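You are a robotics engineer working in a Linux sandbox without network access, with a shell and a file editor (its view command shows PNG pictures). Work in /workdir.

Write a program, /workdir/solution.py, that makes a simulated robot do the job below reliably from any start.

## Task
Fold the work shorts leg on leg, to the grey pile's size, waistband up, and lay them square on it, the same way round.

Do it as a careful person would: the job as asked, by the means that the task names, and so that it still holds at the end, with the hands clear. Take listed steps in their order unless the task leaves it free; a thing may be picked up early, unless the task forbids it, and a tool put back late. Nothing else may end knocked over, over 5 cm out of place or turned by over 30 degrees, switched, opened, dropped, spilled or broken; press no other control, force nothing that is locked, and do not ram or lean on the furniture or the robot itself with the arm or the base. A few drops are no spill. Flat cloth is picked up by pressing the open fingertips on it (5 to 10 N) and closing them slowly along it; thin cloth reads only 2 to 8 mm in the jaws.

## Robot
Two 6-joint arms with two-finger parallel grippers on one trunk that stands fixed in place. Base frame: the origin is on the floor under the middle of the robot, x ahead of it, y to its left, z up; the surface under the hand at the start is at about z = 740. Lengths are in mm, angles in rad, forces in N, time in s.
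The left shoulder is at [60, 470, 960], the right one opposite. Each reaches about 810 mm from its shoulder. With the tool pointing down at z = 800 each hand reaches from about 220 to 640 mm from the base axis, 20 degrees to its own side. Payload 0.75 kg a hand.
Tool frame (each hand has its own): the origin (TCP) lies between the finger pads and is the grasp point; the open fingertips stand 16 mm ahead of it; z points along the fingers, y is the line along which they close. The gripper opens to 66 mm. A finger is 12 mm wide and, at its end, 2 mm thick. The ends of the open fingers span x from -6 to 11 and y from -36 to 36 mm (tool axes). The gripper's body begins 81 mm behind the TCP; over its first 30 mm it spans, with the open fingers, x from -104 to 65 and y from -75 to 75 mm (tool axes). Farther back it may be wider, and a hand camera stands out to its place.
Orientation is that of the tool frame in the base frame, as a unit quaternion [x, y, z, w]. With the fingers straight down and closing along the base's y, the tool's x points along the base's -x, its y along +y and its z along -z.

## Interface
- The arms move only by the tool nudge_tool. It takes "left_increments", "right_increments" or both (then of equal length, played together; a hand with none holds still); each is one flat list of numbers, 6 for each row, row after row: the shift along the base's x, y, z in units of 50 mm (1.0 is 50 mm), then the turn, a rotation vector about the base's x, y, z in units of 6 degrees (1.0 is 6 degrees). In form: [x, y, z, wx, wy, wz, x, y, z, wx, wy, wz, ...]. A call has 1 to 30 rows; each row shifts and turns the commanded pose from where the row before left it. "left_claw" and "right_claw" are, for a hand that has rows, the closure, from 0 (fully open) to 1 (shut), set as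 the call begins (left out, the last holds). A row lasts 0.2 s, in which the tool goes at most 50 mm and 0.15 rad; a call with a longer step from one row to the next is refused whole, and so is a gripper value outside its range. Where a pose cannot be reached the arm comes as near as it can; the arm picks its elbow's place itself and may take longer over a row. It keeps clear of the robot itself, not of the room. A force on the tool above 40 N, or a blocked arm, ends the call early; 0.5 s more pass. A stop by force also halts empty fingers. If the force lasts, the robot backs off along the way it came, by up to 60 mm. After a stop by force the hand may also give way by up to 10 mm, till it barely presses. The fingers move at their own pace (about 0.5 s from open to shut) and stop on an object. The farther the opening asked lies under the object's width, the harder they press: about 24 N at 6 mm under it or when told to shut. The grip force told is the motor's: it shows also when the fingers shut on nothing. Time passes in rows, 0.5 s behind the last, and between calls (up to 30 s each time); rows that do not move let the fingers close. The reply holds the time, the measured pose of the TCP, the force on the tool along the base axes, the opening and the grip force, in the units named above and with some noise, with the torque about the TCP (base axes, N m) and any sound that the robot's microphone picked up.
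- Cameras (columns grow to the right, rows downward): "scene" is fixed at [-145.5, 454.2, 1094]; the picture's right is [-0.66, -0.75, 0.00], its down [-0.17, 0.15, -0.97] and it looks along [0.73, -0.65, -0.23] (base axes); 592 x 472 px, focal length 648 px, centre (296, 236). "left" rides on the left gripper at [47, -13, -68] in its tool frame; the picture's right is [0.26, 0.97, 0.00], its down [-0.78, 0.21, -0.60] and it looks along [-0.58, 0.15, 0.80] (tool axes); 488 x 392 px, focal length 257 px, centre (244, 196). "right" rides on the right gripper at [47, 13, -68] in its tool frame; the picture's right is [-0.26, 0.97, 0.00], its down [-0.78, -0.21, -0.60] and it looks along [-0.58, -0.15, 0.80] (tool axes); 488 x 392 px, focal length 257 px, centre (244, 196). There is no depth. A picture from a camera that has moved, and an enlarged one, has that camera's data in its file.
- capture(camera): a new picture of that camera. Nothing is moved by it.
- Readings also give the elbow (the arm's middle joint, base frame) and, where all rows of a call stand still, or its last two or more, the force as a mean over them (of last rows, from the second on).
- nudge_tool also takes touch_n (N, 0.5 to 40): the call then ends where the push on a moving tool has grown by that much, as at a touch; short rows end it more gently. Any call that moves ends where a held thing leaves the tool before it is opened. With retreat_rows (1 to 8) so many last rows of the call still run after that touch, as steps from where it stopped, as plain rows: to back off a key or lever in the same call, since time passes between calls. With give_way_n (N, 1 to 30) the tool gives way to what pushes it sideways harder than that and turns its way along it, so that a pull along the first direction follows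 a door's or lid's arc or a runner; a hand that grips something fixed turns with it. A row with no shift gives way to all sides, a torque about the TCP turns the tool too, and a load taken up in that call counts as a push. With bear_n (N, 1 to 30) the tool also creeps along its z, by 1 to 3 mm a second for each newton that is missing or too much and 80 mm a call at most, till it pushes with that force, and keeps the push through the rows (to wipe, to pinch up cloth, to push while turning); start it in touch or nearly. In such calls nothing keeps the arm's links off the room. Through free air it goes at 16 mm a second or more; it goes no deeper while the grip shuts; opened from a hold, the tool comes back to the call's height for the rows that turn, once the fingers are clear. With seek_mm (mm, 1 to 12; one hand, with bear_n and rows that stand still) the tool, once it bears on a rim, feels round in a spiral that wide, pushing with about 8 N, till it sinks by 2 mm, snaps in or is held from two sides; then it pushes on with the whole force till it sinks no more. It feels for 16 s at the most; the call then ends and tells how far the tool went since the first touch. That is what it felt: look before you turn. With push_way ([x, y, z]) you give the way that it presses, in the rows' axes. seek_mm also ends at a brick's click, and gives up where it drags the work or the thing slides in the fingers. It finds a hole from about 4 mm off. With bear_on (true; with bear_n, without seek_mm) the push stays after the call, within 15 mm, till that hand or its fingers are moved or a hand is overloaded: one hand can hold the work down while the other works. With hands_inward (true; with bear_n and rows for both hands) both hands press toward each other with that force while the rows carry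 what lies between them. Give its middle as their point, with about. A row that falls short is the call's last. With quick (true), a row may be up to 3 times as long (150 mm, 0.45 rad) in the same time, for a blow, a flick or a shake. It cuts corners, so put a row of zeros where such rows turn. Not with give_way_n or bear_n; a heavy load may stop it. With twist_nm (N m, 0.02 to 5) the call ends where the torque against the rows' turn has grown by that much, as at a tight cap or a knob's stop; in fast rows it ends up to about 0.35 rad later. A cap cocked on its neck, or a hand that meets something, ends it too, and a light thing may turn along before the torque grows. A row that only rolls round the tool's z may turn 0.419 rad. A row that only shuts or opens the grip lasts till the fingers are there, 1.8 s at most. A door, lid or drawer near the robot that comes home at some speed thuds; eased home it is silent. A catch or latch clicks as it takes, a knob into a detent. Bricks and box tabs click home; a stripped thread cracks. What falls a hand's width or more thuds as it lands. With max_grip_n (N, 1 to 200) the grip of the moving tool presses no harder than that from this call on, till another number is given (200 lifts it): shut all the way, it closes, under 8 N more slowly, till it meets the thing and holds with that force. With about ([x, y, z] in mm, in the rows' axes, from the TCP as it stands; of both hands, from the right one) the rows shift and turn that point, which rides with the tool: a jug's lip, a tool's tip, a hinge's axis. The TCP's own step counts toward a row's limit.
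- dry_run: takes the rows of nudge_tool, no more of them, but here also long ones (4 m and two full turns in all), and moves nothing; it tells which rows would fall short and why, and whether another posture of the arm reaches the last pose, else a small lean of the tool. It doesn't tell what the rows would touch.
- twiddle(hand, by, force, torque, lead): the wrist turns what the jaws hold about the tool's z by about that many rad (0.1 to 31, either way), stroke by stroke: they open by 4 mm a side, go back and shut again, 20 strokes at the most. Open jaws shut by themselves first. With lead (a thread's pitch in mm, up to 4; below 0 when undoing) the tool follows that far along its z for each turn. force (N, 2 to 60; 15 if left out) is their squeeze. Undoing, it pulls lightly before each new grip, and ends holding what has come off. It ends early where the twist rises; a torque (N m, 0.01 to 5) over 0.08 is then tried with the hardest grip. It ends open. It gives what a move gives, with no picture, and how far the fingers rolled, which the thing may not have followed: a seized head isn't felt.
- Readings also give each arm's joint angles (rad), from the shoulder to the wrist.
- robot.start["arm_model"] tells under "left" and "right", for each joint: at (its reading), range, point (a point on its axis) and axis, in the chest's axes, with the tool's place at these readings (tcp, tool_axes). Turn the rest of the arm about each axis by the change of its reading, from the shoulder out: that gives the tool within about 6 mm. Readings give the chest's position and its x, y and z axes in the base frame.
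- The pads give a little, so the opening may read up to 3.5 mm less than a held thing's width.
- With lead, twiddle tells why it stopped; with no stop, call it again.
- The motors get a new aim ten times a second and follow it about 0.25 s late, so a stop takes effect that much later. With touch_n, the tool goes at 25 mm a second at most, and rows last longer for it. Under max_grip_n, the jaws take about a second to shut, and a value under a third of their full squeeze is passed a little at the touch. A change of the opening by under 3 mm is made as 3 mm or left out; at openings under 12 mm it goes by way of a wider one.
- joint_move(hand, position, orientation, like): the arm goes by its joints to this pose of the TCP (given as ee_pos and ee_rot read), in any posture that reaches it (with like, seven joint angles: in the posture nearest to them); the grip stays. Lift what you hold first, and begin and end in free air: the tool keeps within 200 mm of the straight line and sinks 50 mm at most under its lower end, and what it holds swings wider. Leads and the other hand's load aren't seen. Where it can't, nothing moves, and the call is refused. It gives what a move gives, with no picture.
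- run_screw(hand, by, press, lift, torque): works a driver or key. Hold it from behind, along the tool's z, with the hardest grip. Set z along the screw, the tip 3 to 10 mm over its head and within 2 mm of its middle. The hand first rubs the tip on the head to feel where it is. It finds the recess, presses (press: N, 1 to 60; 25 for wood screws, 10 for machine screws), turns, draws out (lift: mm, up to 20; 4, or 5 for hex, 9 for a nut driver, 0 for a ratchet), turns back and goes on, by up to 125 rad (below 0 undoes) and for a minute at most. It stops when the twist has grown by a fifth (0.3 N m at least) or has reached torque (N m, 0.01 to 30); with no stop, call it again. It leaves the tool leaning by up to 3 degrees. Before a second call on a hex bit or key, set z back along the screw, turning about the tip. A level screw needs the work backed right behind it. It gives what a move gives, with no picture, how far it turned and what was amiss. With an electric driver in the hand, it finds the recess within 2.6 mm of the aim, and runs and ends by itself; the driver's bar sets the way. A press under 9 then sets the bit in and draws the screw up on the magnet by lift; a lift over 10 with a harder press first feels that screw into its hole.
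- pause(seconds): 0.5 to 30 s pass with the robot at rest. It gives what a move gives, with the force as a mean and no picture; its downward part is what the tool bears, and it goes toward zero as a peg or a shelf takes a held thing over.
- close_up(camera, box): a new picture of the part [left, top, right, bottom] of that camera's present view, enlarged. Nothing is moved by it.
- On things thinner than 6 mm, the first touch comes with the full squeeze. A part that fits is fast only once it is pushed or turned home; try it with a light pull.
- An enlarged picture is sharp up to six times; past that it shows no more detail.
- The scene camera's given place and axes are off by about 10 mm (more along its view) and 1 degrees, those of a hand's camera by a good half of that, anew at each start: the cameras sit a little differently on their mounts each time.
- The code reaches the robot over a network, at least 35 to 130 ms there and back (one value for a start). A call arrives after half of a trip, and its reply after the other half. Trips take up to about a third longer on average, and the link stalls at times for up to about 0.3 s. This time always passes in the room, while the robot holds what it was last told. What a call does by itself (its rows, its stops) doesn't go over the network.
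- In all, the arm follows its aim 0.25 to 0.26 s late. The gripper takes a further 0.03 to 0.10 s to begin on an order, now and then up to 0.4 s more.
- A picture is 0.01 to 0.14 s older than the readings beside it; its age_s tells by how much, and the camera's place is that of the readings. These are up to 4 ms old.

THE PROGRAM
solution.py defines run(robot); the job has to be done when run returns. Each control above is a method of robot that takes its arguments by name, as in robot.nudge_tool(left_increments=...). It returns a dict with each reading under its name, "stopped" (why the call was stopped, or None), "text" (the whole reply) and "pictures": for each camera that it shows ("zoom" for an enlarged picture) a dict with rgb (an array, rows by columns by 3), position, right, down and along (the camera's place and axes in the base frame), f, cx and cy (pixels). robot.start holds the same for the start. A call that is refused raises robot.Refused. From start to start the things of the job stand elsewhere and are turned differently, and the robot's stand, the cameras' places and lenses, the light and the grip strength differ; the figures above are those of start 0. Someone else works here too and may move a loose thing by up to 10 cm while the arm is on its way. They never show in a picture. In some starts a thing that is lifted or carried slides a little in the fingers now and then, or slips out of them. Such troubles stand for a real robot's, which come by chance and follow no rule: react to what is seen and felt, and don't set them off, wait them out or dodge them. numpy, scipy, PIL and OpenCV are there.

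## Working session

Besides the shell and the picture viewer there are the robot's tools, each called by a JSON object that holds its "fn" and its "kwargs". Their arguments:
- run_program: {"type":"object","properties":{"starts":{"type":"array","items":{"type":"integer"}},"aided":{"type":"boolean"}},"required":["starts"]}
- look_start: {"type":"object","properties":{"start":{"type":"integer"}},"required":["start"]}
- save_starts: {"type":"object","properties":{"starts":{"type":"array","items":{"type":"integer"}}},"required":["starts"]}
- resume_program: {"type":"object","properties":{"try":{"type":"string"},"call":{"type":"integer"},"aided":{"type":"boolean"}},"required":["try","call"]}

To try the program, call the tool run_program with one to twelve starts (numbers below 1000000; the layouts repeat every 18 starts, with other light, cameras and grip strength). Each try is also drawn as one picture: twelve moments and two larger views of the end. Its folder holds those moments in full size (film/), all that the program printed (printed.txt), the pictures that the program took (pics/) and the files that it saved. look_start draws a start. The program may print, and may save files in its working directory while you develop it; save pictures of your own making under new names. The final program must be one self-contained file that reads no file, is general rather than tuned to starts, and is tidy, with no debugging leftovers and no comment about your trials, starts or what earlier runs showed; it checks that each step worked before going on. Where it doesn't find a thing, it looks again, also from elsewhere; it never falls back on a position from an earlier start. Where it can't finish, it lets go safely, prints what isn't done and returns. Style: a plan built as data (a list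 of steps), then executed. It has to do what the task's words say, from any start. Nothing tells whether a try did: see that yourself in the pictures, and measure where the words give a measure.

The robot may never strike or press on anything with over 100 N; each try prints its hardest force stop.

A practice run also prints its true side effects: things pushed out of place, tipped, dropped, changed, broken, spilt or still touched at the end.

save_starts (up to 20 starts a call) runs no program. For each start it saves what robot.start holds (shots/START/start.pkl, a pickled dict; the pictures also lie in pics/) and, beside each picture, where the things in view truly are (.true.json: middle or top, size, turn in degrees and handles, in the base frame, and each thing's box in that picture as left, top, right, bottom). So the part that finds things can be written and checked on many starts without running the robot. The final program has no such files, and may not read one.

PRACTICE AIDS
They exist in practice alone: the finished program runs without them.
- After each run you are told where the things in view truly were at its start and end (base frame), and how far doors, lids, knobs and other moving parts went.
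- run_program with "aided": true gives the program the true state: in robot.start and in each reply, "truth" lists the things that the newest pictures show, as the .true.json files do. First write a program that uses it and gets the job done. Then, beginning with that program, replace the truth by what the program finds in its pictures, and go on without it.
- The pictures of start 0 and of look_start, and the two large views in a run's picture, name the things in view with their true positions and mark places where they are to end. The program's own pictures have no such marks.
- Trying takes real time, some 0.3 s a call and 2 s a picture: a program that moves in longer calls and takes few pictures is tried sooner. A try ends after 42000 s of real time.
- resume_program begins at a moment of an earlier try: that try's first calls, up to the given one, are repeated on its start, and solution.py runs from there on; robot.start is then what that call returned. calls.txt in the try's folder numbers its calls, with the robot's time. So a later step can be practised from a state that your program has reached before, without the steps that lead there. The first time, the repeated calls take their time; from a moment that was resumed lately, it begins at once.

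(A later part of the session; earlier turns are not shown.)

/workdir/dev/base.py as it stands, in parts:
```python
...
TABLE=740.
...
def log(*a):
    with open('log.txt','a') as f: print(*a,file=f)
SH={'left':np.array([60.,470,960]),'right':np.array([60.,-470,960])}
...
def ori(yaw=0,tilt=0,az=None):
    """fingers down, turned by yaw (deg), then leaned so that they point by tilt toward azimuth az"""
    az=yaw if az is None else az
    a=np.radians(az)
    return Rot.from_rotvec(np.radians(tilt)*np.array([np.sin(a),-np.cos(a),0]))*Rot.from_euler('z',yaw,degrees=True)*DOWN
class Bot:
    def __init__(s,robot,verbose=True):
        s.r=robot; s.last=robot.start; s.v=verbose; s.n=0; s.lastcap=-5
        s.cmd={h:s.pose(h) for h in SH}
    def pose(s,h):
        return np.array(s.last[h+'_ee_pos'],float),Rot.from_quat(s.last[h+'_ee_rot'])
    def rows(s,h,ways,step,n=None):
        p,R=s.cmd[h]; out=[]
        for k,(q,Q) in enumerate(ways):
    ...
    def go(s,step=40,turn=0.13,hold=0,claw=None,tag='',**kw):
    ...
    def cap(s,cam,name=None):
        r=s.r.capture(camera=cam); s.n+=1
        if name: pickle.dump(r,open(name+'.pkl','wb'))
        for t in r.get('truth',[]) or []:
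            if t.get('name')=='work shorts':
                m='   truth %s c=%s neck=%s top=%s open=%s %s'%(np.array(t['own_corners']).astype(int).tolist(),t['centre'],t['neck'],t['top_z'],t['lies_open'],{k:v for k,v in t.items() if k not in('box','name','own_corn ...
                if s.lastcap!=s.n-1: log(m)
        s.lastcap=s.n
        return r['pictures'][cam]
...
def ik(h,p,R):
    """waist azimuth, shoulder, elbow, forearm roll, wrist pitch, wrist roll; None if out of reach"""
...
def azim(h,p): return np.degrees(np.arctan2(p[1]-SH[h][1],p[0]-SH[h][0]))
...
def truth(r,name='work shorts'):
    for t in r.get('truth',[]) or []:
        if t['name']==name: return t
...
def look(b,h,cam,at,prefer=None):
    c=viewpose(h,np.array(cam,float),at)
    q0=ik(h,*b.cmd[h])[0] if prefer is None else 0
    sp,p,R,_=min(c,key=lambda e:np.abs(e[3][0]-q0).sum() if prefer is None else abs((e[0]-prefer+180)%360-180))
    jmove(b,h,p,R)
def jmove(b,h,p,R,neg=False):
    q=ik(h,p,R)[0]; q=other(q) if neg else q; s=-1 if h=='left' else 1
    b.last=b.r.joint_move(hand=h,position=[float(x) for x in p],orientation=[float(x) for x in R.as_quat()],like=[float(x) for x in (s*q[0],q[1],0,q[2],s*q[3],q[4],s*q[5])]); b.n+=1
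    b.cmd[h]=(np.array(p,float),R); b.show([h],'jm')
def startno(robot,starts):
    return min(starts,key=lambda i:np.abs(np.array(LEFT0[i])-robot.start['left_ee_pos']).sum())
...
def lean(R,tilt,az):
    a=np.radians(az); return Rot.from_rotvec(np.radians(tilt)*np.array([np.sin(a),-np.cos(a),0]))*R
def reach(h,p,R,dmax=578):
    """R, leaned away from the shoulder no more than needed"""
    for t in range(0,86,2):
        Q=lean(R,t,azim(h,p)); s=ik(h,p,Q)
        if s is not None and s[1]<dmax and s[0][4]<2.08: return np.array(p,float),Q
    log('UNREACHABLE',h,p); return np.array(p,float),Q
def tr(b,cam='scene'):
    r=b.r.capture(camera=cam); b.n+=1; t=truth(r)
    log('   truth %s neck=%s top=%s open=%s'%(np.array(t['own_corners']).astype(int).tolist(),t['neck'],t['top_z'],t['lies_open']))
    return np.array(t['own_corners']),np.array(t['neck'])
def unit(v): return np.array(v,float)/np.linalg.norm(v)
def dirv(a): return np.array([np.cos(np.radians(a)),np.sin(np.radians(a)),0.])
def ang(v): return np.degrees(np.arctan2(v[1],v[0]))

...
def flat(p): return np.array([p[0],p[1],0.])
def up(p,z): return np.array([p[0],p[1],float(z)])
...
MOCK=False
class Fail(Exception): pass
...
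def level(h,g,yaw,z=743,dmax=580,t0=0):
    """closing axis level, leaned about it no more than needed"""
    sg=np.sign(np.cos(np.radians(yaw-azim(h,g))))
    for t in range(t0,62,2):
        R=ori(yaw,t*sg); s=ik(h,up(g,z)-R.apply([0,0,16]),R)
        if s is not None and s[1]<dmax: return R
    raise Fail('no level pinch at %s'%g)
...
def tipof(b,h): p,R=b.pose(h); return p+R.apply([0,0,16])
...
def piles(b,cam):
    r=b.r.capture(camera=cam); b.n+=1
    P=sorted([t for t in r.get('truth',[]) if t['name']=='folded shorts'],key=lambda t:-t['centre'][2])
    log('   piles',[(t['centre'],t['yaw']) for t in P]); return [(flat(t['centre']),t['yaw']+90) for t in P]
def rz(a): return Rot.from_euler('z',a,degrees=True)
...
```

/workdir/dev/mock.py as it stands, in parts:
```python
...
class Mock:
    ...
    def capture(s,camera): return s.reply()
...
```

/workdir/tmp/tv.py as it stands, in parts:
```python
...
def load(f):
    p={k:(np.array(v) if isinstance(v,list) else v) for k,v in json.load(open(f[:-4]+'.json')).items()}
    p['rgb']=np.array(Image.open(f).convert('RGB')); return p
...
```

```bash
cd /workdir && cat dev/e15.py; echo ------; cat dev/e17.py; echo -----; cat dev/mock.py
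```

```text
L='left'; Rt='right'
def press(b,h,g,R,force=7,claw=0,z0=TABLE,dz=0):
    p=up(g,z0+3+dz)-R.apply([0,0,16])
    b.go(**{h:(p+[0,0,50],R)},claw=claw,tag='above')
    b.go(**{h:(p+[0,0,5],R)},step=20,tag='near')
    b.go(**{h:b.cmd[h]},hold=9,bear_n=force,push_way=[0,0,-1],tag='bear')
def shut(b,h,force=7,claw=1):
    b.go(**{h:b.cmd[h]},hold=5,bear_n=force,push_way=[0,0,-1],claw=claw,max_grip_n=60,tag='shut')
    b.cmd[h]=(b.pose(h)[0],b.cmd[h][1])
@guard
def run(robot):
    b=Bot(robot); k=startno(robot,[10,13,15,11]); c,neck=tr(b); o=flat((c[0]+c[1])/2)
    R=ori(0,-10)
    b.go(left=([400,300,1000],ori(0)))
    D={10:66,13:66,15:80,11:54}[k]; claw=0.2 if k==13 else 0; F=10 if k==11 else 7
    def rolled(a): return Rot.from_euler('x',a,degrees=True)*R
    def roll_of(): return np.degrees(np.arcsin(b.pose(Rt)[1].apply([0,1,0])[2]))
    def tip(): return b.pose(Rt)[0]+b.pose(Rt)[1].apply([0,0,16])
    def rollto(a,f=7):
        p,Q=b.cmd[Rt]; b.go(right=(p+Q.apply([0,0,16])-rolled(a).apply([0,0,16]),rolled(a)),turn=0.08,hold=4,bear_n=f,push_way=[0,0,-1],tag='roll')
        log('   roll %.1f tip %s'%(roll_of(),tip())); return roll_of(),tip()[2]
    press(b,Rt,o+[45,85,0],rolled(6),dz=3); a1,z1=roll_of(),tip()[2]; log('   roll %.1f tip %s'%(a1,tip()))
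    a2,z2=rollto(-7); a0=np.clip((a1+a2)/2-(z1-z2)/0.59/2,-7,7); log('   level',a0)
    rollto(a0); y0=tip()[1]; Q=b.cmd[Rt][1]
    b.go(right=(b.cmd[Rt][0]+[0,-D,0],Q),step=12,hold=2,bear_n=7,push_way=[0,0,-1],tag='slide'); log('   slid',tip()[1]-y0)
    zc=b.pose(Rt)[0][2]; b.cmd[Rt]=(b.pose(Rt)[0],Q); b.go(right=(b.cmd[Rt][0]+[0,0,35],Q),claw=claw)
    g=o+[40,-30+(66-D)/2,0]; Q=rolled(a0-0.5)
    b.go(right=(up(g-Q.apply([0,0,16]),zc+22),Q))
    for i in range(2):
        e=flat(g-tip())
        if abs(e[1])>1.5: b.go(right=(b.cmd[Rt][0]+e*1.2,Q),tag='centre')
    b.go(right=b.cmd[Rt],hold=11,bear_n=F,push_way=[0,0,-1],tag='bear'); log('   roll %.1f tip %s'%(roll_of(),tip()),g)
    b.cap(Rt); shut(b,Rt,force=F)
    p=b.cmd[Rt][0]
    b.go(right=(p+[0,0,40],b.cmd[Rt][1]),step=15,tag='try'); b.cap(Rt)
    if b.last['right_width']<1.5: raise Fail('empty')
    b.go(right=([225,10,950],ori(0,15,90)),step=25,tag='pull'); c,neck=tr(b)
    if not MOCK and (c[1][1]>220 or c[0][1]<-260): raise Fail('one leg')
    if neck[0]>585:
        b.go(right=(b.cmd[Rt][0]+[0,0,min(110,(neck[0]-570)*1.3)],b.cmd[Rt][1]),step=25,tag='pull'); c,neck=tr(b)
    if MOCK: neck=np.array([565.,0,745])
    d=unit(flat(b.pose(Rt)[0]-neck)); g=flat(neck)+d*22; y=ang(-d)
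    for sk in range(0,45,5):
        try: Q=level(L,g,y-sk); break
        except Fail: pass
    log('skew',sk,'g',g)
    jmove(b,L,*reach(L,up(g,860),Q,590)); b.cap(L)
    take(b,L,g,Q,claw=0.4); b.cap(L)
    u0=40; span=480-22-u0-8
    e=dirv(35); n=dirv(125); Fh=np.array([262.,65,0])+e*(u0-40); Fn=Fh+e*span
    def both(s,extra=0):
        ph=Fh-n*s*330+[0,0,765+s*275+extra]; pn=Fn-n*s*195+[0,0,765+s*175+extra]
        pn=ph+unit(pn-ph)*span; a=ang(pn-ph)
        return reach(Rt,ph,ori(a),585),reach(L,pn,ori(a-sk),585)
    def move(ws,**kw): b.go(right=[w[0] for w in ws],left=[w[1] for w in ws],**kw)
    move([both(1,50)],step=20,hold=4,tag='hang'); tr(b); b.cap(L); b.cap(Rt)
    move([both(s) for s in (1,.75,.5,.25,0.05)],step=20,tag='lay')
    move([both(0)],step=10,tag='lay'); tr(b)
    b.go(left=b.cmd[L],right=b.cmd[Rt],claw=0.6,hold=2,tag='open')
    b.go(step=15,**{h:[reach(h,b.cmd[h][0]+n*25+[0,0,3],b.cmd[h][1],594),reach(h,b.cmd[h][0]+n*25+[0,0,100],b.cmd[h][1],594)] for h in SH})
    b.go(left=([400,480,1000],ori(0)),right=([300,0,1000],ori(0)),claw=0)
    look(b,Rt,[450,-20,1150],[480,60,745],prefer=215); b.cap(Rt)
------
@guard
def run(robot):
    b=Bot(robot); c,neck=tr(b); px,py,pa=PILE[15]; pa+=90; P0=np.array([px,py,0.])
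    if MOCK: c=np.array([[350,-169,756],[345,-149,741],[664,177,741],[703,171,752.]]); neck=np.array([601,326,753.])
    a=29.; e=dirv(a); m=dirv(a-90); A=flat(neck)-e*272
    gr=A+m*270; RR=level(Rt,gr,a)
    jmove(b,Rt,*reach(Rt,up(gr,860),RR,590)); b.cap(Rt)
    pinch2(b,{Rt:(gr,RR)},force=9); b.cap(Rt)
    def rpose(t,o,ln):
        R=lean(ori(o),ln,o+90); return reach(Rt,t-R.apply([0,0,16]),R,588)
    b.go(right=rpose(up(gr+m*10,772),a,30),step=10,tag='try'); tr(b)
    D=dirv(a-100)*200
    b.go(right=rpose(up(gr+m*10+D,770),a,30),step=15,tag='tow'); c,neck=tr(b)
    if MOCK: neck=neck*0+[601,326,0]+D
    P1=np.array([428.,272,0]); a1=-20
    shove(b,P0,pa,P1,a1,1)
    look(b,L,[400,330,1120],[420,180,760],prefer=-90); P=piles(b,L)
    if not MOCK: P1,a1=P[0]
    A=flat(neck)-e*272 if MOCK else A+D+m*-5
    gl=A+m*24; RL=level(L,gl,a-90,t0=14)
    jmove(b,L,*reach(L,up(gl,860),RL,590)); b.cap(L); pinch2(b,{L:(gl,RL)},claw=0.3); b.cap(L)
    span=np.linalg.norm(flat(tipof(b,L)-tipof(b,Rt)))+5; log('span',span)
    def both(tl,z,o):
        tr_=flat(tl)+dirv(o-90)*span; R=ori(o-90,14)
        return reach(L,up(tl,z)-R.apply([0,0,16]),R,585),rpose(up(tr_,z),o,38)
    def move(ws,**kw): b.go(left=[w[0] for w in ws],right=[w[1] for w in ws],**kw)
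    move([both(gl,790,a)],step=15,tag='try'); move([both(gl,920,a),both(gl,1090,a)],step=25,hold=3,tag='lift'); tr(b)
    d=dirv(a1); E=P1-d*122+dirv(a1+90)*134
    move([both(E+d*262,1090,a1)],step=20,hold=6,tag='carry'); tr(b)
    move([both(E+d*262,1052,a1),both(E+d*175,965,a1),both(E+d*88,878,a1),both(E,800,a1)],step=15,tag='lay'); tr(b)
    b.go(right=b.cmd[Rt],claw=0.75,hold=2,tag='open'); p,R=b.cmd[Rt]; m=dirv(a1-90)
    b.go(right=[reach(Rt,p+m*55+[0,0,15],R,592),reach(Rt,p+m*90+[0,0,90],R,592)],step=15)
    b.go(left=b.cmd[L],claw=0.6,hold=2,tag='open'); p,R=b.cmd[L]
    b.go(left=[(p-d*25+[0,0,3],R),(p-d*25+[0,0,120],R)],step=15); b.go(left=b.cmd[L],right=reach(Rt,[330,-300,1000],ori(0)),claw=0,hold=1)
    look(b,L,P1+[0,60,1120],P1+[0,0,770],prefer=-90); P=piles(b,L); tr(b)
    if not MOCK: P1,a1=P[-1]
    shove(b,P1,a1,P0+[-6,5,0],pa-3,-1)
    look(b,L,P0+[0,0,1150],P0+[0,30,770],prefer=180); piles(b,L); tr(b)
-----
"""kinematics-only stand-in: python3 dev/mock.py start [start..]"""
import sys,pickle,json,importlib.util,numpy as np,os
from scipy.spatial.transform import Rotation as Rot
sys.path.insert(0,'/workdir/dev'); import base
from base import ik,SH,nearest
def body(h,p,R,w):
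    s=-1 if h=='left' else 1
    P=[(x,y,z) for x in (-104,-60,-20,20,65) for y in (-75,-37,0,37,75) for z in (-81,-111) if x>-70 or abs(y)<40]
    P+=[(x,sg*(w/2+t*20),16-t*97) for x in (-6,11) for sg in (1,-1) for t in (0,.15,.3,.5,.75)]
    P+=[(47+dx,13*s+dy,-68) for dx in (-15,22) for dy in (-22,22)]+[(x,y,z) for x in (-35,35) for y in (-30,30) for z in (-150,-200,-240)]
    return p+R.apply(P)
class Refused(Exception): pass
class Mock:
    Refused=Refused
    def __init__(s,k):
        s.start=pickle.load(open(f'/workdir/shots/{k}/start.pkl','rb')); s.t=0; s.n=0
        s.truth=json.load(open(f'/workdir/shots/{k}/pics/000_left.true.json'))['things']; s.start['truth']=s.truth
        s.p={h:(np.array(s.start[h+'_ee_pos']),Rot.from_quat(s.start[h+'_ee_rot'])) for h in SH}; s.w={h:66 for h in SH}; s.q={h:ik(h,*s.p[h])[0] for h in SH}
    def reply(s):
        r={'time':s.t,'stopped':None,'text':'','truth':s.truth,'pictures':s.start['pictures']}; s.n+=1
        for h in SH: r.update({h+'_ee_pos':list(s.p[h][0]),h+'_ee_rot':list(s.p[h][1].as_quat()),h+'_wrist_force':[0,0,8],h+'_width':s.w[h],h+'_gripper_force':0})
        return r
    def check(s,hs,seen,jump=False):
        def say(k,*a):
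            if k not in seen: seen.add(k); print(f'  call {s.n+1}:',k,*a)
        for h in hs:
            p,R=s.p[h]; r=ik(h,p,R)
            if r is None or r[1]>598: say(h+' out of reach',p); continue
            q=nearest(r[0],s.q[h])
            if abs(q[4])<0.15: say(h+' wrist singular',p)
            if os.environ.get('Q'): s.qq=(h,p.round(),np.round(q,2).tolist())
            if q[1]>1.24 or q[1]<-1.8 or q[4]>2.18 or q[4]<-1.8 or abs(q[5])>3.02 or abs(q[3])>3.0 or q[2]>3.05: say(h+' joint limit',p,np.round(q,2).tolist())
            if not jump and np.abs(q-s.q[h]).max()>0.7: say(h+' joint jump',p,np.round(s.q[h],2).tolist(),np.round(q,2).tolist())
            s.q[h]=q; B=body(h,p,R,s.w[h])
            if ((B[:,0]<165)&(B[:,2]<838)&(abs(B[:,1])<600)).any(): say(h+' platform',p)
            if B[:,2].min()<738: say(h+' table',p,B[:,2].min().round())
        A,B=(body(h,*s.p[h],s.w[h]) for h in SH); d=np.linalg.norm(A[:,None]-B[None],axis=2).min()
        if d<28: say('hands near',round(d),s.p['left'][0],s.p['right'][0])
    def nudge_tool(s,**a):
        hs=[h for h in SH if h+'_increments' in a]; seen=set(); N=len(a[hs[0]+'_increments'])//6; assert 0<N<=30
        for h in hs:
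            if a.get(h+'_claw') is not None: s.w[h]=max(5,66*(1-a[h+'_claw']))
        for i in range(N):
            for h in hs:
                r=np.array(a[h+'_increments'][6*i:6*i+6]); p,R=s.p[h]; m=3 if a.get('quick') else 1
                assert np.linalg.norm(r[:3])<=m and np.linalg.norm(r[3:])*np.pi/30<=0.15*m,'row too long'
                s.p[h]=(p+r[:3]*50,Rot.from_rotvec(r[3:]*np.pi/30)*R)
            s.check(hs,seen)
        if os.environ.get('Q'): print(s.n+1,*s.qq)
        s.t+=0.2*N+0.6; return s.reply()
    def joint_move(s,hand,position,orientation,like=None):
        s.p[hand]=(np.array(position),Rot.from_quat(orientation)); g=-1 if hand=='left' else 1; s.q[hand]=np.array([g*like[0],like[1],like[3],g*like[4],like[5],g*like[6]]); s.check([hand],set(),True); s.t+=3; return s.reply()
    def capture(s,camera): return s.reply()
    def pause(s,seconds): s.t+=seconds; return s.reply()
if __name__=='__main__':
    os.chdir('/workdir/tmp')
    for k in sys.argv[1:]:
        sp=importlib.util.spec_from_file_location('sol','/workdir/solution.py'); m=importlib.util.module_from_spec(sp); sp.loader.exec_module(m); m.MOCK=True
        if os.path.exists('log.txt'): os.remove('log.txt')
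        print('start',k); r=Mock(int(k)); m.run(r); print('  time',round(r.t),'calls',r.n)
```

View /workdir/start0/pics/000_scene.png

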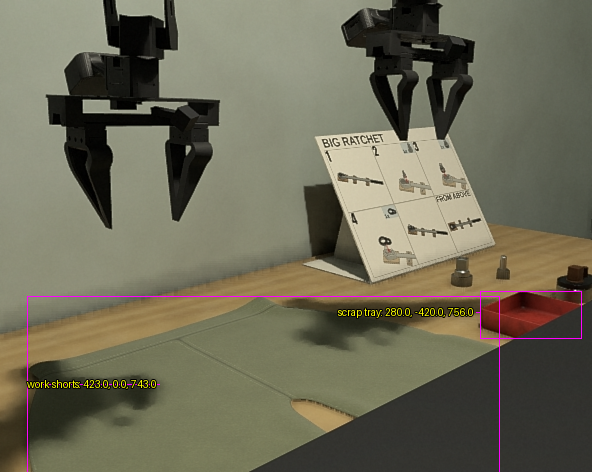

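```bash
cd /workdir && ls runs/020_start15 runs/020_start15/pics runs/022_start15 runs/022_start15/pics runs/022_start15/film; cat tmp/lg.sh; cat tmp/tv.py; cat tmp/mont.py; cat shots/0/pics/000_left.true.json | head -150
```

```text
runs/020_start15:
calls.txt
film
film.png
log.txt
pics
printed.txt
solution.py

runs/020_start15/pics:
000_left.json
000_left.png
000_right.json
000_right.png
000_scene.json
000_scene.png
001_scene.json
001_scene.png
017_right.json
017_right.png
021_right.json
021_right.png
023_scene.json
023_scene.png
025_scene.json
025_scene.png
027_left.json
027_left.png
034_left.json
034_left.png
037_scene.json
037_scene.png
038_left.json
038_left.png
039_right.json
039_right.png
043_scene.json
043_scene.png
049_right.json
049_right.png

runs/022_start15:
calls.txt
film
film.png
log.txt
pics
printed.txt
solution.py

runs/022_start15/film:
00_57s.png
01_66s.png
02_73s.png
03_83s.png
04_93s.png
05_106s.png
06_106s.png
07_112s.png
08_119s.png
09_130s.png
10_146s.png
11_146s.png

runs/022_start15/pics:
052_scene.json
052_scene.png
054_right.json
054_right.png
061_right.json
061_right.png
063_scene.json
063_scene.png
065_scene.json
065_scene.png
074_left.json
074_left.png
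077_left.json
077_left.png
083_left.json
083_left.png
087_scene.json
087_scene.png
090_scene.json
090_scene.png
093_scene.json
093_scene.png
101_left.json
101_left.png
102_scene.json
102_scene.png
111_left.json
111_left.png
112_scene.json
112_scene.png
#!/bin/bash
# lg.sh run [pattern]: compact logs
cd /workdir; for d in runs/$1*; do echo $d; grep -E "SHORT|FAIL|EMPTY|UNRE|${2:-try|take|truth.*open=[0-9.]*$}" $d/log.txt | sed 's/dp=.*F=/F=/; s/hand out of reach, approached as far as the arm can//; s/\.0//g; s/, /,/g; s/truth//' | cut -c1-130 | uniq | head -${N:-30}; done; date
import sys,json; sys.path.insert(0,'/workdir/dev')
from base import *
from PIL import Image
def load(f):
    p={k:(np.array(v) if isinstance(v,list) else v) for k,v in json.load(open(f[:-4]+'.json')).items()}
    p['rgb']=np.array(Image.open(f).convert('RGB')); return p
if __name__=='__main__':
    import os
    box=[float(v) for v in os.environ.get('BOX','140,820,-400,750,1.3').split(',')]
    ims=[]
    for f in sys.argv[2:]:
        t=topview(load(f),*box[:4],s=box[4]).copy()
        for x in range(200,900,100): cv2.putText(t,str(x),(0,int((box[1]-x)/box[4])),0,.35,(255,255,0))
        for y in range(-400,800,100): cv2.putText(t,'|'+str(y),(int((box[3]-y)/box[4]),t.shape[0]-3),0,.35,(255,255,0))
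        cv2.putText(t,f[5:].replace('/pics',''),(30,10),0,.4,(255,255,255)); ims.append(t)
    c=int(sys.argv[1])
    while len(ims)%c: ims.append(ims[0]*0)
    Image.fromarray(np.vstack([np.hstack(ims[i:i+c]) for i in range(0,len(ims),c)])).save('/workdir/tmp/m1.png')
from PIL import Image, ImageDraw
import sys
def mont(files,out,cols,w=None,labels=None):
    ims=[Image.open(f).convert('RGB') for f in files]
    if w: ims=[im.resize((w,int(im.height*w/im.width))) for im in ims]
    W=max(i.width for i in ims);H=max(i.height for i in ims)
    rows=(len(ims)+cols-1)//cols
    M=Image.new('RGB',(W*cols,H*rows))
    for k,im in enumerate(ims):
        if labels: ImageDraw.Draw(im).text((3,3),str(labels[k]),fill=(255,255,0))
        M.paste(im,((k%cols)*W,(k//cols)*H))
    M.save(out)
if __name__=='__main__':
    out=sys.argv[1];cols=int(sys.argv[2]);w=int(sys.argv[3]);f=sys.argv[4:]
    mont(f,out,cols,w or None,[x[-28:] for x in f])
{"time_s": 0.0, "things": [{"name": "work shorts", "centre": [423.0, 0.0, 743.0], "corners": [[185.0, -317.0, 746.0], [664.0, -195.0, 750.0], [665.0, 198.0, 747.0], [185.0, 317.0, 746.0]], "top_z": 757.0, "own_corners": [[185.0, -317.0, 746.0], [185.0, 317.0, 746.0], [665.0, 198.0, 747.0], [664.0, -195.0, 750.0]], "lies_open": 1.0, "neck": [665.0, 0.0, 743.0], "box": [0, 0, 387, 230]}, {"name": "folded shorts", "centre": [407.0, 490.0, 764.0], "size": [317.0, 278.0, 16.0], "yaw": -92.0, "tilt": 0, "foot_top_z": [756.0, 772.0], "box": [342, 0, 488, 232]}, {"name": "scrap tray", "centre": [280.0, -420.0, 756.0], "size": [125.0, 150.0, 32.0], "yaw": -90.0, "tilt": 0, "foot_top_z": [740.0, 772.0]}, {"name": "folded shorts", "centre": [401.0, 496.0, 748.0], "size": [317.0, 278.0, 16.0], "yaw": -95.0, "tilt": 0, "foot_top_z": [740.0, 756.0], "box": [346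, 0, 451, 199]}]}
```

View /workdir/runs/020_start15/film.png

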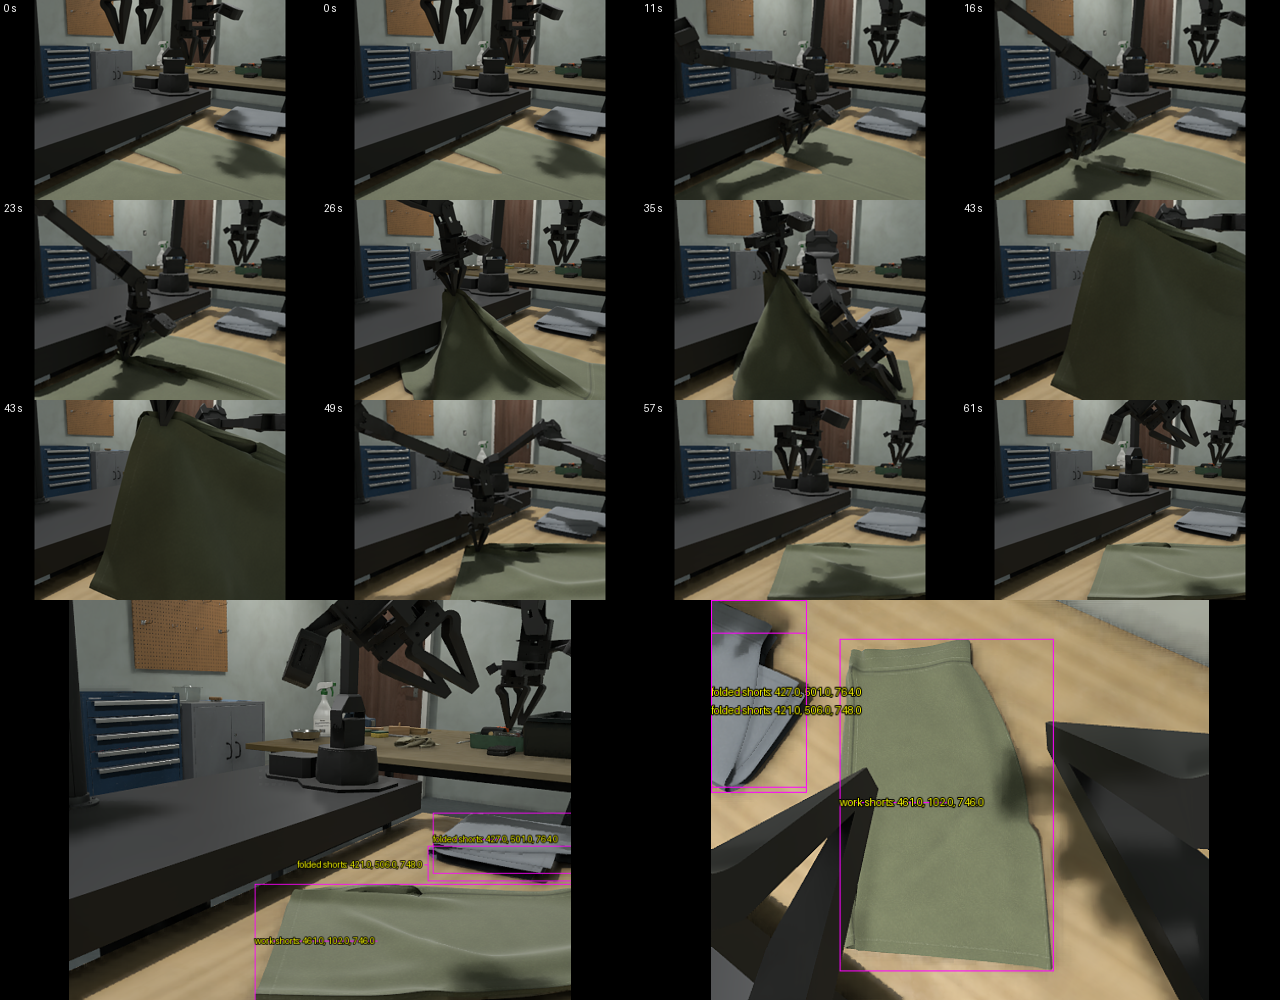

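View /workdir/runs/022_start15/film.png

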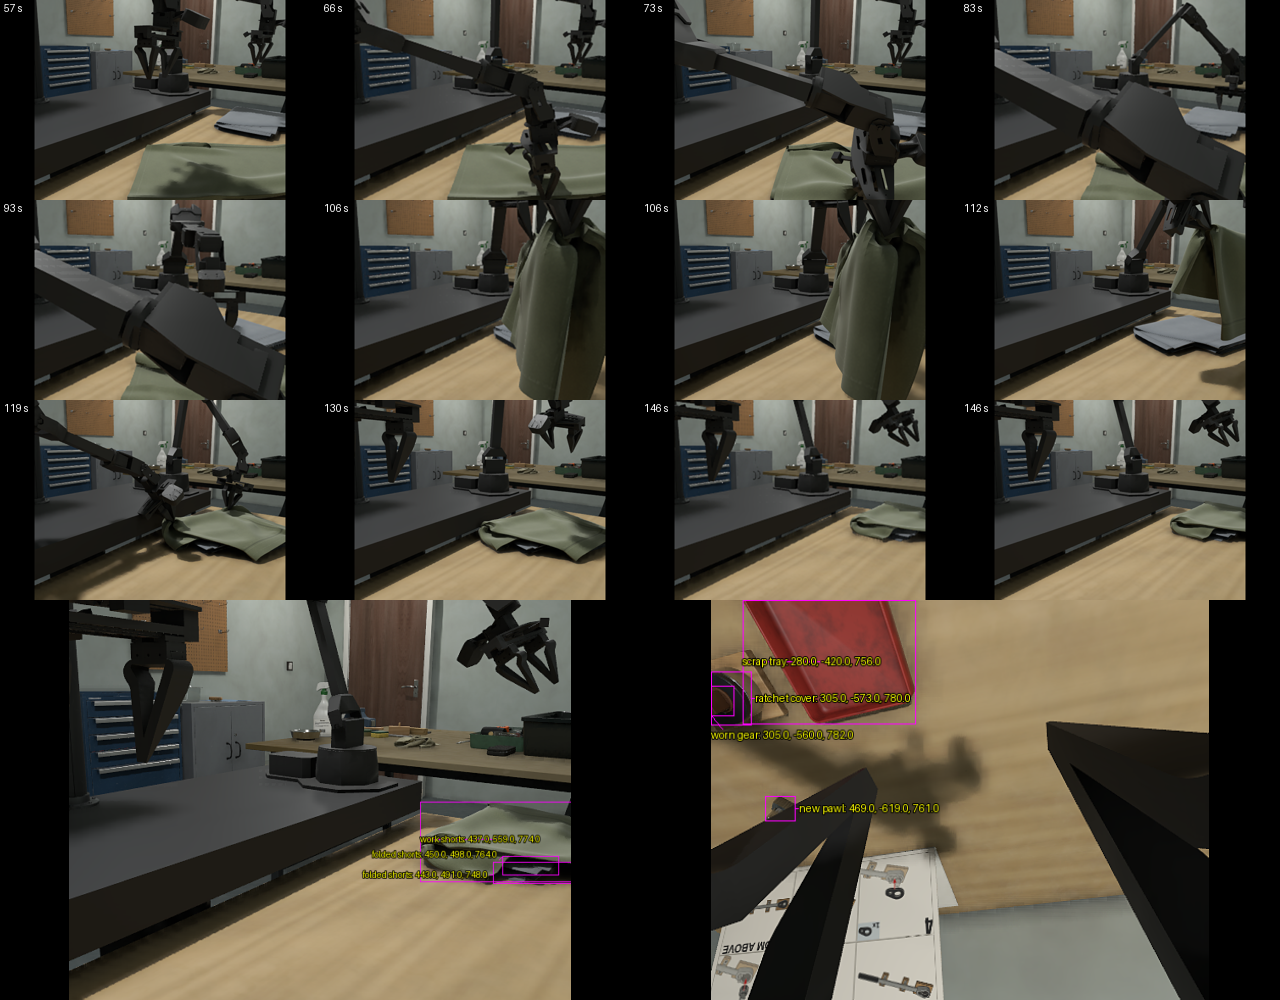

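```bash
cd /workdir
cat > dev/h2.py <<'EOF'
DN=dict(push_way=[0,0,-1])
def T(t,R): return np.array(t,float)-R.apply([0,0,16]),R
def TR(h,t,R,dmax=586):
    """tip at t, leaned away from the shoulder no more than needed"""
    for a in range(0,86,1):
        Q=lean(R,a,azim(h,t)); p=np.array(t,float)-Q.apply([0,0,16]); s=ik(h,p,Q)
        if s is not None and s[1]<dmax and s[0][4]<2.08: return p,Q
    log('UNREACHABLE',h,t); return p,Q
def rolled(R,a): return Rot.from_rotvec(np.radians(a)*unit(np.cross(R.apply([0,1,0]),[0,0,1])))*R
def roll_of(b,h): return np.degrees(np.arcsin(b.pose(h)[1].apply([0,1,0])[2]))
def hover(b,h,g,R,z,claw=0,fix=2):
    b.go(**{h:TR(h,up(g,z+40),R,594)},claw=claw,tag='above')
    b.go(**{h:T(up(g,z),R)},step=20,tag='near')
    for i in range(fix):
        e=flat(np.array(g)-tipof(b,h))
        if np.linalg.norm(e)<2.5: break
        b.go(**{h:(b.cmd[h][0]+e,R)},tag='centre')
def bear(b,h,F,n=10,**kw): b.go(**{h:b.cmd[h]},hold=n,bear_n=F,tag='bear',**DN,**kw)
def feel_level(b,h,g,R,z0=TABLE+5,a=5):
    """roll at which both fingers touch"""
    hover(b,h,g,rolled(R,a),z0+14,fix=0); bear(b,h,5,8); r1,z1=roll_of(b,h),tipof(b,h)[2]
    b.cmd[h]=(up(b.cmd[h][0],b.pose(h)[0][2]),b.cmd[h][1])
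    b.go(**{h:[T(up(g,z1+16),rolled(R,a)),T(up(g,z1+16),rolled(R,-a))]},tag='roll'); bear(b,h,5,9); r2,z2=roll_of(b,h),tipof(b,h)[2]
    r0=np.clip((r1+r2)/2-(z1-z2)/1.2,-5,5); z=(z1+z2)/2-0.3*(r1-r2)
    log('   level %s: rolls %.1f %.1f z %.1f %.1f -> %.1f z0 %.1f'%(h,r1,r2,z1,z2,r0,z))
    b.go(**{h:T(up(g,z+22),rolled(R,r0))},tag='roll')
    for i in range(2):
        e=flat(np.array(g)-tipof(b,h))
        if np.linalg.norm(e)<2.5: break
        b.go(**{h:(b.cmd[h][0]+e,b.cmd[h][1])},tag='centre')
    return r0
def grab(b,h,F,n=13):
    bear(b,h,F,n); t0=tipof(b,h); r=roll_of(b,h); m=b.last[h+'_moment']; b.cap(h)
    b.go(**{h:b.cmd[h]},hold=6,bear_n=F,claw=1,max_grip_n=60,tag='shut',**DN)
    log('   grab %s F=%d roll %.1f->%.1f M=%s tip %s moved %s w=%s'%(h,F,r,roll_of(b,h),m,t0,tipof(b,h)-t0,b.last[h+'_width']))
    b.cmd[h]=(b.pose(h)[0],b.cmd[h][1])
def raise_(b,h,dz,**kw):
    p,R=b.cmd[h]; b.go(**{h:TR(h,p+R.apply([0,0,16])+[0,0,dz],R,592)},step=15,tag='raise',**kw)
    log('   raised %s w=%s'%(h,b.last[h+'_width']))
def tips(b,h): p,R=b.cmd[h]; return p+R.apply([0,0,16])
def drag(b,c0,a0,c1,a1,z,F=7,r=150):
    """left hand presses on the pile and takes it from pose 0 to pose 1"""
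    th=np.radians(a1-a0); ch=c1-c0; v=rz(-(a0+a1)/2).apply(unit(ch)); off=np.clip(r*r*th/np.linalg.norm(ch),-70,70)*np.array([v[1],-v[0],0])
    def at(s,z):
        a=a0+(a1-a0)*s; return T(up(c0+ch*s+rz(a).apply(off),z),ori(a))
    jmove(b,L,*at(0,z+70)); b.go(left=at(0,z+10),claw=0,step=25); bear(b,L,F,10); t0=tipof(b,L); b.cap(L)
    b.go(left=[at(s,z+10) for s in (.25,.5,.75,1)],step=14,hold=2,bear_n=F,tag='drag',**DN); log('   dragged',t0,tipof(b,L)-t0,'asked',at(1,0)[0]-at(0,0)[0]); b.cap(L)
    b.cmd[L]=(b.pose(L)[0],b.cmd[L][1]); raise_(b,L,80)
EOF
cat > dev/e18.py <<'EOF'
VAR={0:(14,6),1:(24,6),3:(14,16),4:(24,16),6:(14,26),7:(24,26),10:(14,6),11:(24,6),12:(14,16),13:(24,16),14:(14,26),15:(24,26)}
@guard
def run(robot):
    b=Bot(robot); k=startno(robot,list(VAR)); F,OV=VAR[k]; log('VAR',k,F,OV)
    look(b,Rt,[400,-60,1150],[420,0,745],prefer=180); c,neck=tr(b,Rt); o=flat((c[0]+c[1])/2)
    look(b,L,[400,430,1150],[410,470,770],prefer=180); P=piles(b,L); P0,pa=P[0]
    b.go(right=TR(Rt,[330,-250,950],ori(0)))
    R=ori(0,-10); D=58+OV+4
    jmove(b,L,*T(up(o+[45,85,0],850),R)); b.cap(L); hover(b,L,o+[45,85,0],R,757,fix=0); b.cap(L); bear(b,L,7); t0=tipof(b,L)
    b.go(left=(b.cmd[L][0]+[0,-D,0],R),step=12,hold=2,bear_n=7,tag='slide',**DN); slid=(t0-tipof(b,L))[1]; log('   slid %.1f overlap %.1f'%(slid,slid-58),t0)
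    b.cmd[L]=(b.pose(L)[0],R); raise_(b,L,60); b.cap(L); b.go(left=TR(L,[380,330,980],ori(0)))
    if MOCK: slid=D-4
    g=o+[40,-29-(slid-58)/2,0]
    jmove(b,Rt,*TR(Rt,up(g,830),R)); b.cap(Rt); feel_level(b,Rt,g,R); grab(b,Rt,F); raise_(b,Rt,30); b.cap(Rt); raise_(b,Rt,60); b.cap(Rt); tr(b)
    if b.last['right_width']<1.5: raise Fail('empty')
    b.go(right=TR(Rt,[225,max(g[1],30),945+(o[0]-185)*0.6],ori(0,15,90)),step=25,tag='pull'); c,neck=tr(b)
    if not MOCK and (c[1][1]-g[1]>260 or c[0][1]-g[1]<-265): b.cap(Rt); raise Fail('one leg')
    for i in range(2):
        r=np.linalg.norm(flat(neck-SH[L]))
        if r>705 and not MOCK:
            b.go(right=TR(Rt,tips(b,Rt)+[0,0,min(100,(r-690)*1.5)],ori(0,15,90)),step=25,tag='pull'); c,neck=tr(b)
    if MOCK: neck=np.array([550.,o[1],745])
    d=unit(flat(b.pose(Rt)[0]-neck)); g=flat(neck)+d*22; y=ang(-d)
    for sk in range(0,45,5):
        try: Q=level(L,g,y-sk); break
        except Fail: pass
    log('skew',sk,'g',g)
    jmove(b,L,*TR(L,up(g,860),Q,590)); b.cap(L)
    hover(b,L,g,Q,765,claw=0.45); grab(b,L,12,14); raise_(b,L,25); b.cap(L)
    if b.last['left_width']<2: raise Fail('empty neck')
    span=412; ea=38; e=dirv(ea); n=dirv(ea+90); Fh=np.array([242.,-35+max(0,o[1]-50)*0.6,0]); Fn=Fh+e*span
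    def both(s,extra=0):
        ph=Fh-n*s*320+[0,0,752+s*275+extra]; pn=Fn-n*s*190+[0,0,752+s*175+extra]
        pn=ph+unit(pn-ph)*span; a=ang(pn-ph)
        return TR(Rt,ph,ori(a,-8*(1-s))),TR(L,pn,ori(a-sk))
    def move(ws,**kw): b.go(right=[w[0] for w in ws],left=[w[1] for w in ws],**kw)
    move([both(1,50)],step=20,hold=4,tag='hang'); tr(b); b.cap(L); b.cap(Rt)
    move([both(s) for s in (1,.75,.5,.25,0.05)],step=20,tag='lay')
    move([both(0)],step=10,tag='lay'); tr(b)
    b.go(left=b.cmd[L],right=b.cmd[Rt],claw=0.6,hold=2,tag='open')
    w={L:n*25,Rt:dirv(ea+70)*25}
    b.go(step=15,**{h:[reach(h,b.cmd[h][0]+w[h]+[0,0,3],b.cmd[h][1],594),reach(h,b.cmd[h][0]+w[h]+[0,0,100],b.cmd[h][1],594)] for h in SH})
    b.go(left=([400,480,1000],ori(0)),right=([300,-50,1000],ori(0)),claw=0)
    look(b,Rt,[450,-90,1150],[460,0,745],prefer=215); c,neck=tr(b,Rt)
    if MOCK: neck=Fn+e*22+n*20; c=np.array([neck-e*480-n*317,neck,neck,neck-n*197])
    ch=flat(c[3]-c[0]); a=ang(ch)-14; e=dirv(a); m=dirv(a-90); G=flat(c[0])+ch*0.44-dirv(ang(ch)-90)*18; log('axis',a,'G',G,np.linalg.norm(flat(G-SH[Rt])))
    RR=level(Rt,G,a+90,dmax=578,t0=6)
    jmove(b,Rt,*TR(Rt,up(G,850),RR,590)); b.cap(Rt); feel_level(b,Rt,G,RR,TABLE+8); grab(b,Rt,F); raise_(b,Rt,30); b.cap(Rt); raise_(b,Rt,45); b.cap(Rt); tr(b)
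    D=m*95
    b.go(right=[TR(Rt,up(G+D*.3,775),ori(a+90,15)),TR(Rt,up(G+D,768),ori(a+90,30))],step=15,tag='tow'); c,neck=tr(b); b.cap(Rt)
    if MOCK: neck=neck*0+Fn+e*22+n*20+D
    P1=np.array([432.,258,0]); a1=-20
    drag(b,P0,pa,P1,a1,772)
    look(b,L,[400,260,1120],[420,130,760],prefer=-90); P=piles(b,L)
    if not MOCK: P1,a1=P[0]
    A=flat(neck)-e*272; gl=A+m*22; RL=level(L,gl,a-90,t0=16)
    jmove(b,L,*TR(L,up(gl,850),RL,590)); b.cap(L); feel_level(b,L,gl,RL,TABLE+8); grab(b,L,F); raise_(b,L,30); b.cap(L)
    span=np.linalg.norm(flat(tipof(b,L)-tipof(b,Rt)))+5; log('span',span)
    def both(tl,z,o):
        return TR(Rt,up(flat(tl)+dirv(o-90)*span,z),ori(o+90,30),588),TR(L,up(tl,z),ori(o-90,16))
    move([both(gl,920,a),both(gl,1075,a)],step=25,hold=3,tag='lift'); tr(b); b.cap(L); b.cap(Rt)
    d=dirv(a1); E=P1-d*128+dirv(a1+90)*136
    move([both(E+d*262,1075,a1)],step=20,hold=6,tag='carry'); tr(b)
    move([both(E+d*262,1045,a1),both(E+d*175,958,a1),both(E+d*88,871,a1),both(E,792,a1)],step=15,tag='lay'); tr(b); b.cap(L); b.cap(Rt)
    b.go(left=b.cmd[L],right=b.cmd[Rt],claw=0.7,hold=2,tag='open'); m=dirv(a1-90)
    b.go(right=[TR(Rt,tips(b,Rt)+v,b.cmd[Rt][1],592) for v in (-d*15+m*30+[0,0,12],-d*15+m*70+[0,0,90])],left=[TR(L,tips(b,L)+v,b.cmd[L][1]) for v in (-d*22+[0,0,5],-d*22+[0,0,110])],step=15)
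    b.go(left=b.cmd[L],right=TR(Rt,[330,-250,1000],ori(0)),claw=0,hold=1)
    look(b,L,P1+[0,60,1150],P1+[0,0,770],prefer=-90); P=piles(b,L); tr(b)
    if not MOCK: P1,a1=P[0]
    drag(b,P1,a1,P0,pa,790)
    look(b,L,P0+[0,0,1150],P0+[0,30,770],prefer=180); piles(b,L); tr(b); log('home',P0,pa)
EOF
cat dev/base.py dev/h2.py dev/e18.py > solution.py && python3 dev/mock.py 0 4 6 7 12 2>&1 | tail -60
```

```text
start 0
  call 5: right joint limit [ 385.8 -100.  1041. ] [0.93, 0.09, 1.65, -0.27, 0.83, -3.11]
  call 5: right joint jump [ 382.5 -108.8 1036.6] [0.93, 0.09, 1.65, -0.27, 0.83, -3.11] [0.9, 0.06, 1.69, -0.19, 0.81, 2.98]
Traceback (most recent call last):
  File "/workdir/dev/mock.py", line 60, in <module>
    print('start',k); r=Mock(int(k)); m.run(r); print('  time',round(r.t),'calls',r.n)
                                      ~~~~~^^^
  File "/workdir/solution.py", line 215, in g
    try: f(robot)
         ~^^^^^^^
  File "/workdir/solution.py", line 308, in run
    jmove(b,Rt,*TR(Rt,up(g,830),R)); b.cap(Rt); feel_level(b,Rt,g,R); grab(b,Rt,F); raise_(b,Rt,30); b.cap(Rt); raise_(b,Rt,60); b.cap(Rt); tr(b)
                                                                      ~~~~^^^^^^^^
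  File "/workdir/solution.py", line 279, in grab
    bear(b,h,F,n); t0=tipof(b,h); r=roll_of(b,h); m=b.last[h+'_moment']; b.cap(h)
                                                    ~~~~~~^^^^^^^^^^^^^
KeyError: 'right_moment'
```

```bash
cd /workdir && sed -i "s/h+'_gripper_force':0})/h+'_gripper_force':0,h+'_moment':[0,0,0]})/" dev/mock.py && python3 - <<'EOF'
import re
s=open('dev/e18.py').read()
s=s.replace("look(b,Rt,[400,-60,1150],[420,0,745],prefer=180)","look(b,Rt,[400,-60,1150],[420,0,745],prefer=200)")
s=s.replace("b.go(right=TR(Rt,[330,-250,950],ori(0)))","jmove(b,Rt,*TR(Rt,[330,-250,950],ori(0)))")
open('dev/e18.py','w').write(s)
EOF
cat dev/base.py dev/h2.py dev/e18.py > solution.py && python3 dev/mock.py 0 4 6 7 12 2>&1 | tail -60
```

```text
start 0
  call 107: right platform [268.3 196.9 808.6]
  time 178 calls 121
start 4
  call 107: right platform [268.3 196.9 808.6]
  time 180 calls 121
start 6
FAIL no level pinch at [508.3 -84.7   0. ]
  time 77 calls 54
start 7
  call 107: right platform [268.3 196.9 808.6]
  time 178 calls 121
start 12
  call 34: hands near 20 [517.4 -42.4 871.1] [225.   25.9 960.5]
  call 107: right platform [268.3 196.9 808.6]
  time 177 calls 121
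```

```bash
cd /workdir && python3 - <<'EOF'
s=open('dev/e18.py').read()
s=s.replace("P1=np.array([432.,258,0]); a1=-20","P1=np.array([446.,246,0]); a1=-21").replace("D=m*95","D=m*110").replace("max(0,o[1]-50)*0.6","max(0,o[1]-50)*0.2").replace("dmax=578,t0=6","dmax=583,t0=6")
s=s.replace("jmove(b,L,*TR(L,up(g,860),Q,590)); b.cap(L)\n    hover(b,L,g,Q,765","jmove(b,L,*TR(L,up(g,820),Q,592)); b.cap(L)\n    hover(b,L,g,Q,765")
open('dev/e18.py','w').write(s)
EOF
cat dev/base.py dev/h2.py dev/e18.py > solution.py && python3 dev/mock.py 0 1 3 4 6 7 10 11 12 13 14 15 2>&1 | tail -60
```

```text
start 0
  time 178 calls 121
start 1
Traceback (most recent call last):
  File "/workdir/dev/mock.py", line 60, in <module>
    print('start',k); r=Mock(int(k)); m.run(r); print('  time',round(r.t),'calls',r.n)
                                      ~~~~~^^^
  File "/workdir/solution.py", line 215, in g
    try: f(robot)
         ~^^^^^^^
  File "/workdir/solution.py", line 300, in run
    look(b,L,[400,430,1150],[410,470,770],prefer=180); P=piles(b,L); P0,pa=P[0]
                                                                           ~^^^
IndexError: list index out of range
```

```bash
cd /workdir && python3 - <<'EOF'
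s=open('dev/mock.py').read()
s=s.replace("s.start['truth']=s.truth","s.truth+=[t for t in json.load(open('/workdir/shots/0/pics/000_left.true.json'))['things'] if t['name'] not in [u['name'] for u in s.truth]]; s.start['truth']=s.truth")
open('dev/mock.py','w').write(s)
s=open('dev/base.py').read()
s=s.replace("    r=b.r.capture(camera=cam); b.n+=1; t=truth(r)\n","    for cm in (cam,'right','left'):\n        r=b.r.capture(camera=cm); b.n+=1; t=truth(r)\n        if t: break\n    else: raise Fail('no truth')\n")
s=s.replace("        r=b.r.capture(camera=cam); b.n+=1\n        if name","XX")
s=s.replace("        if name: pickle.dump(r,open(name+'.pkl','wb'))\n","        if name: pickle.dump(r,open(name+'.pkl','wb'))\n        keep(s,r,cam)\n")
s=s.replace("r=b.r.capture(camera=cm); b.n+=1; t=truth(r)","r=b.r.capture(camera=cm); b.n+=1; t=truth(r); keep(b,r,cm)")
s=s.replace("    r=b.r.capture(camera=cam); b.n+=1\n    P=","    r=b.r.capture(camera=cam); b.n+=1; keep(b,r,cam)\n    P=")
s=s.replace("class Bot:","def keep(b,r,cam):\n    import json\n    with open('caps.jsonl','a') as f: f.write(json.dumps({'n':b.n,'cam':cam,**{k:v for k,v in r.items() if k not in('pictures','text')}},default=lambda o:np.array(o).tolist())+'\\n')\nclass Bot:")
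s=s.replace("""                if s.lastcap!=s.n-1: log(m)""","""                pass""")
open('dev/base.py','w').write(s)
EOF
cat dev/base.py dev/h2.py dev/e18.py > solution.py && python3 dev/mock.py 0 1 3 4 6 7 10 11 12 13 14 15 2>&1 | tail -60; rm -f tmp/caps.jsonl
```

```text
start 0
  time 178 calls 121
start 1
  time 178 calls 121
start 3
  time 178 calls 121
start 4
  time 180 calls 121
start 6
  call 62: right out of reach [ 510.5 -105.1  804.9]
  call 63: right out of reach [ 510.5 -105.1  804.9]
  call 65: right out of reach [ 510.5 -105.1  804.9]
  time 182 calls 121
start 7
  time 178 calls 121
start 10
  time 178 calls 121
start 11
  time 180 calls 121
start 12
  time 177 calls 121
start 13
  time 180 calls 121
start 14
  time 178 calls 121
start 15
  time 179 calls 121
```

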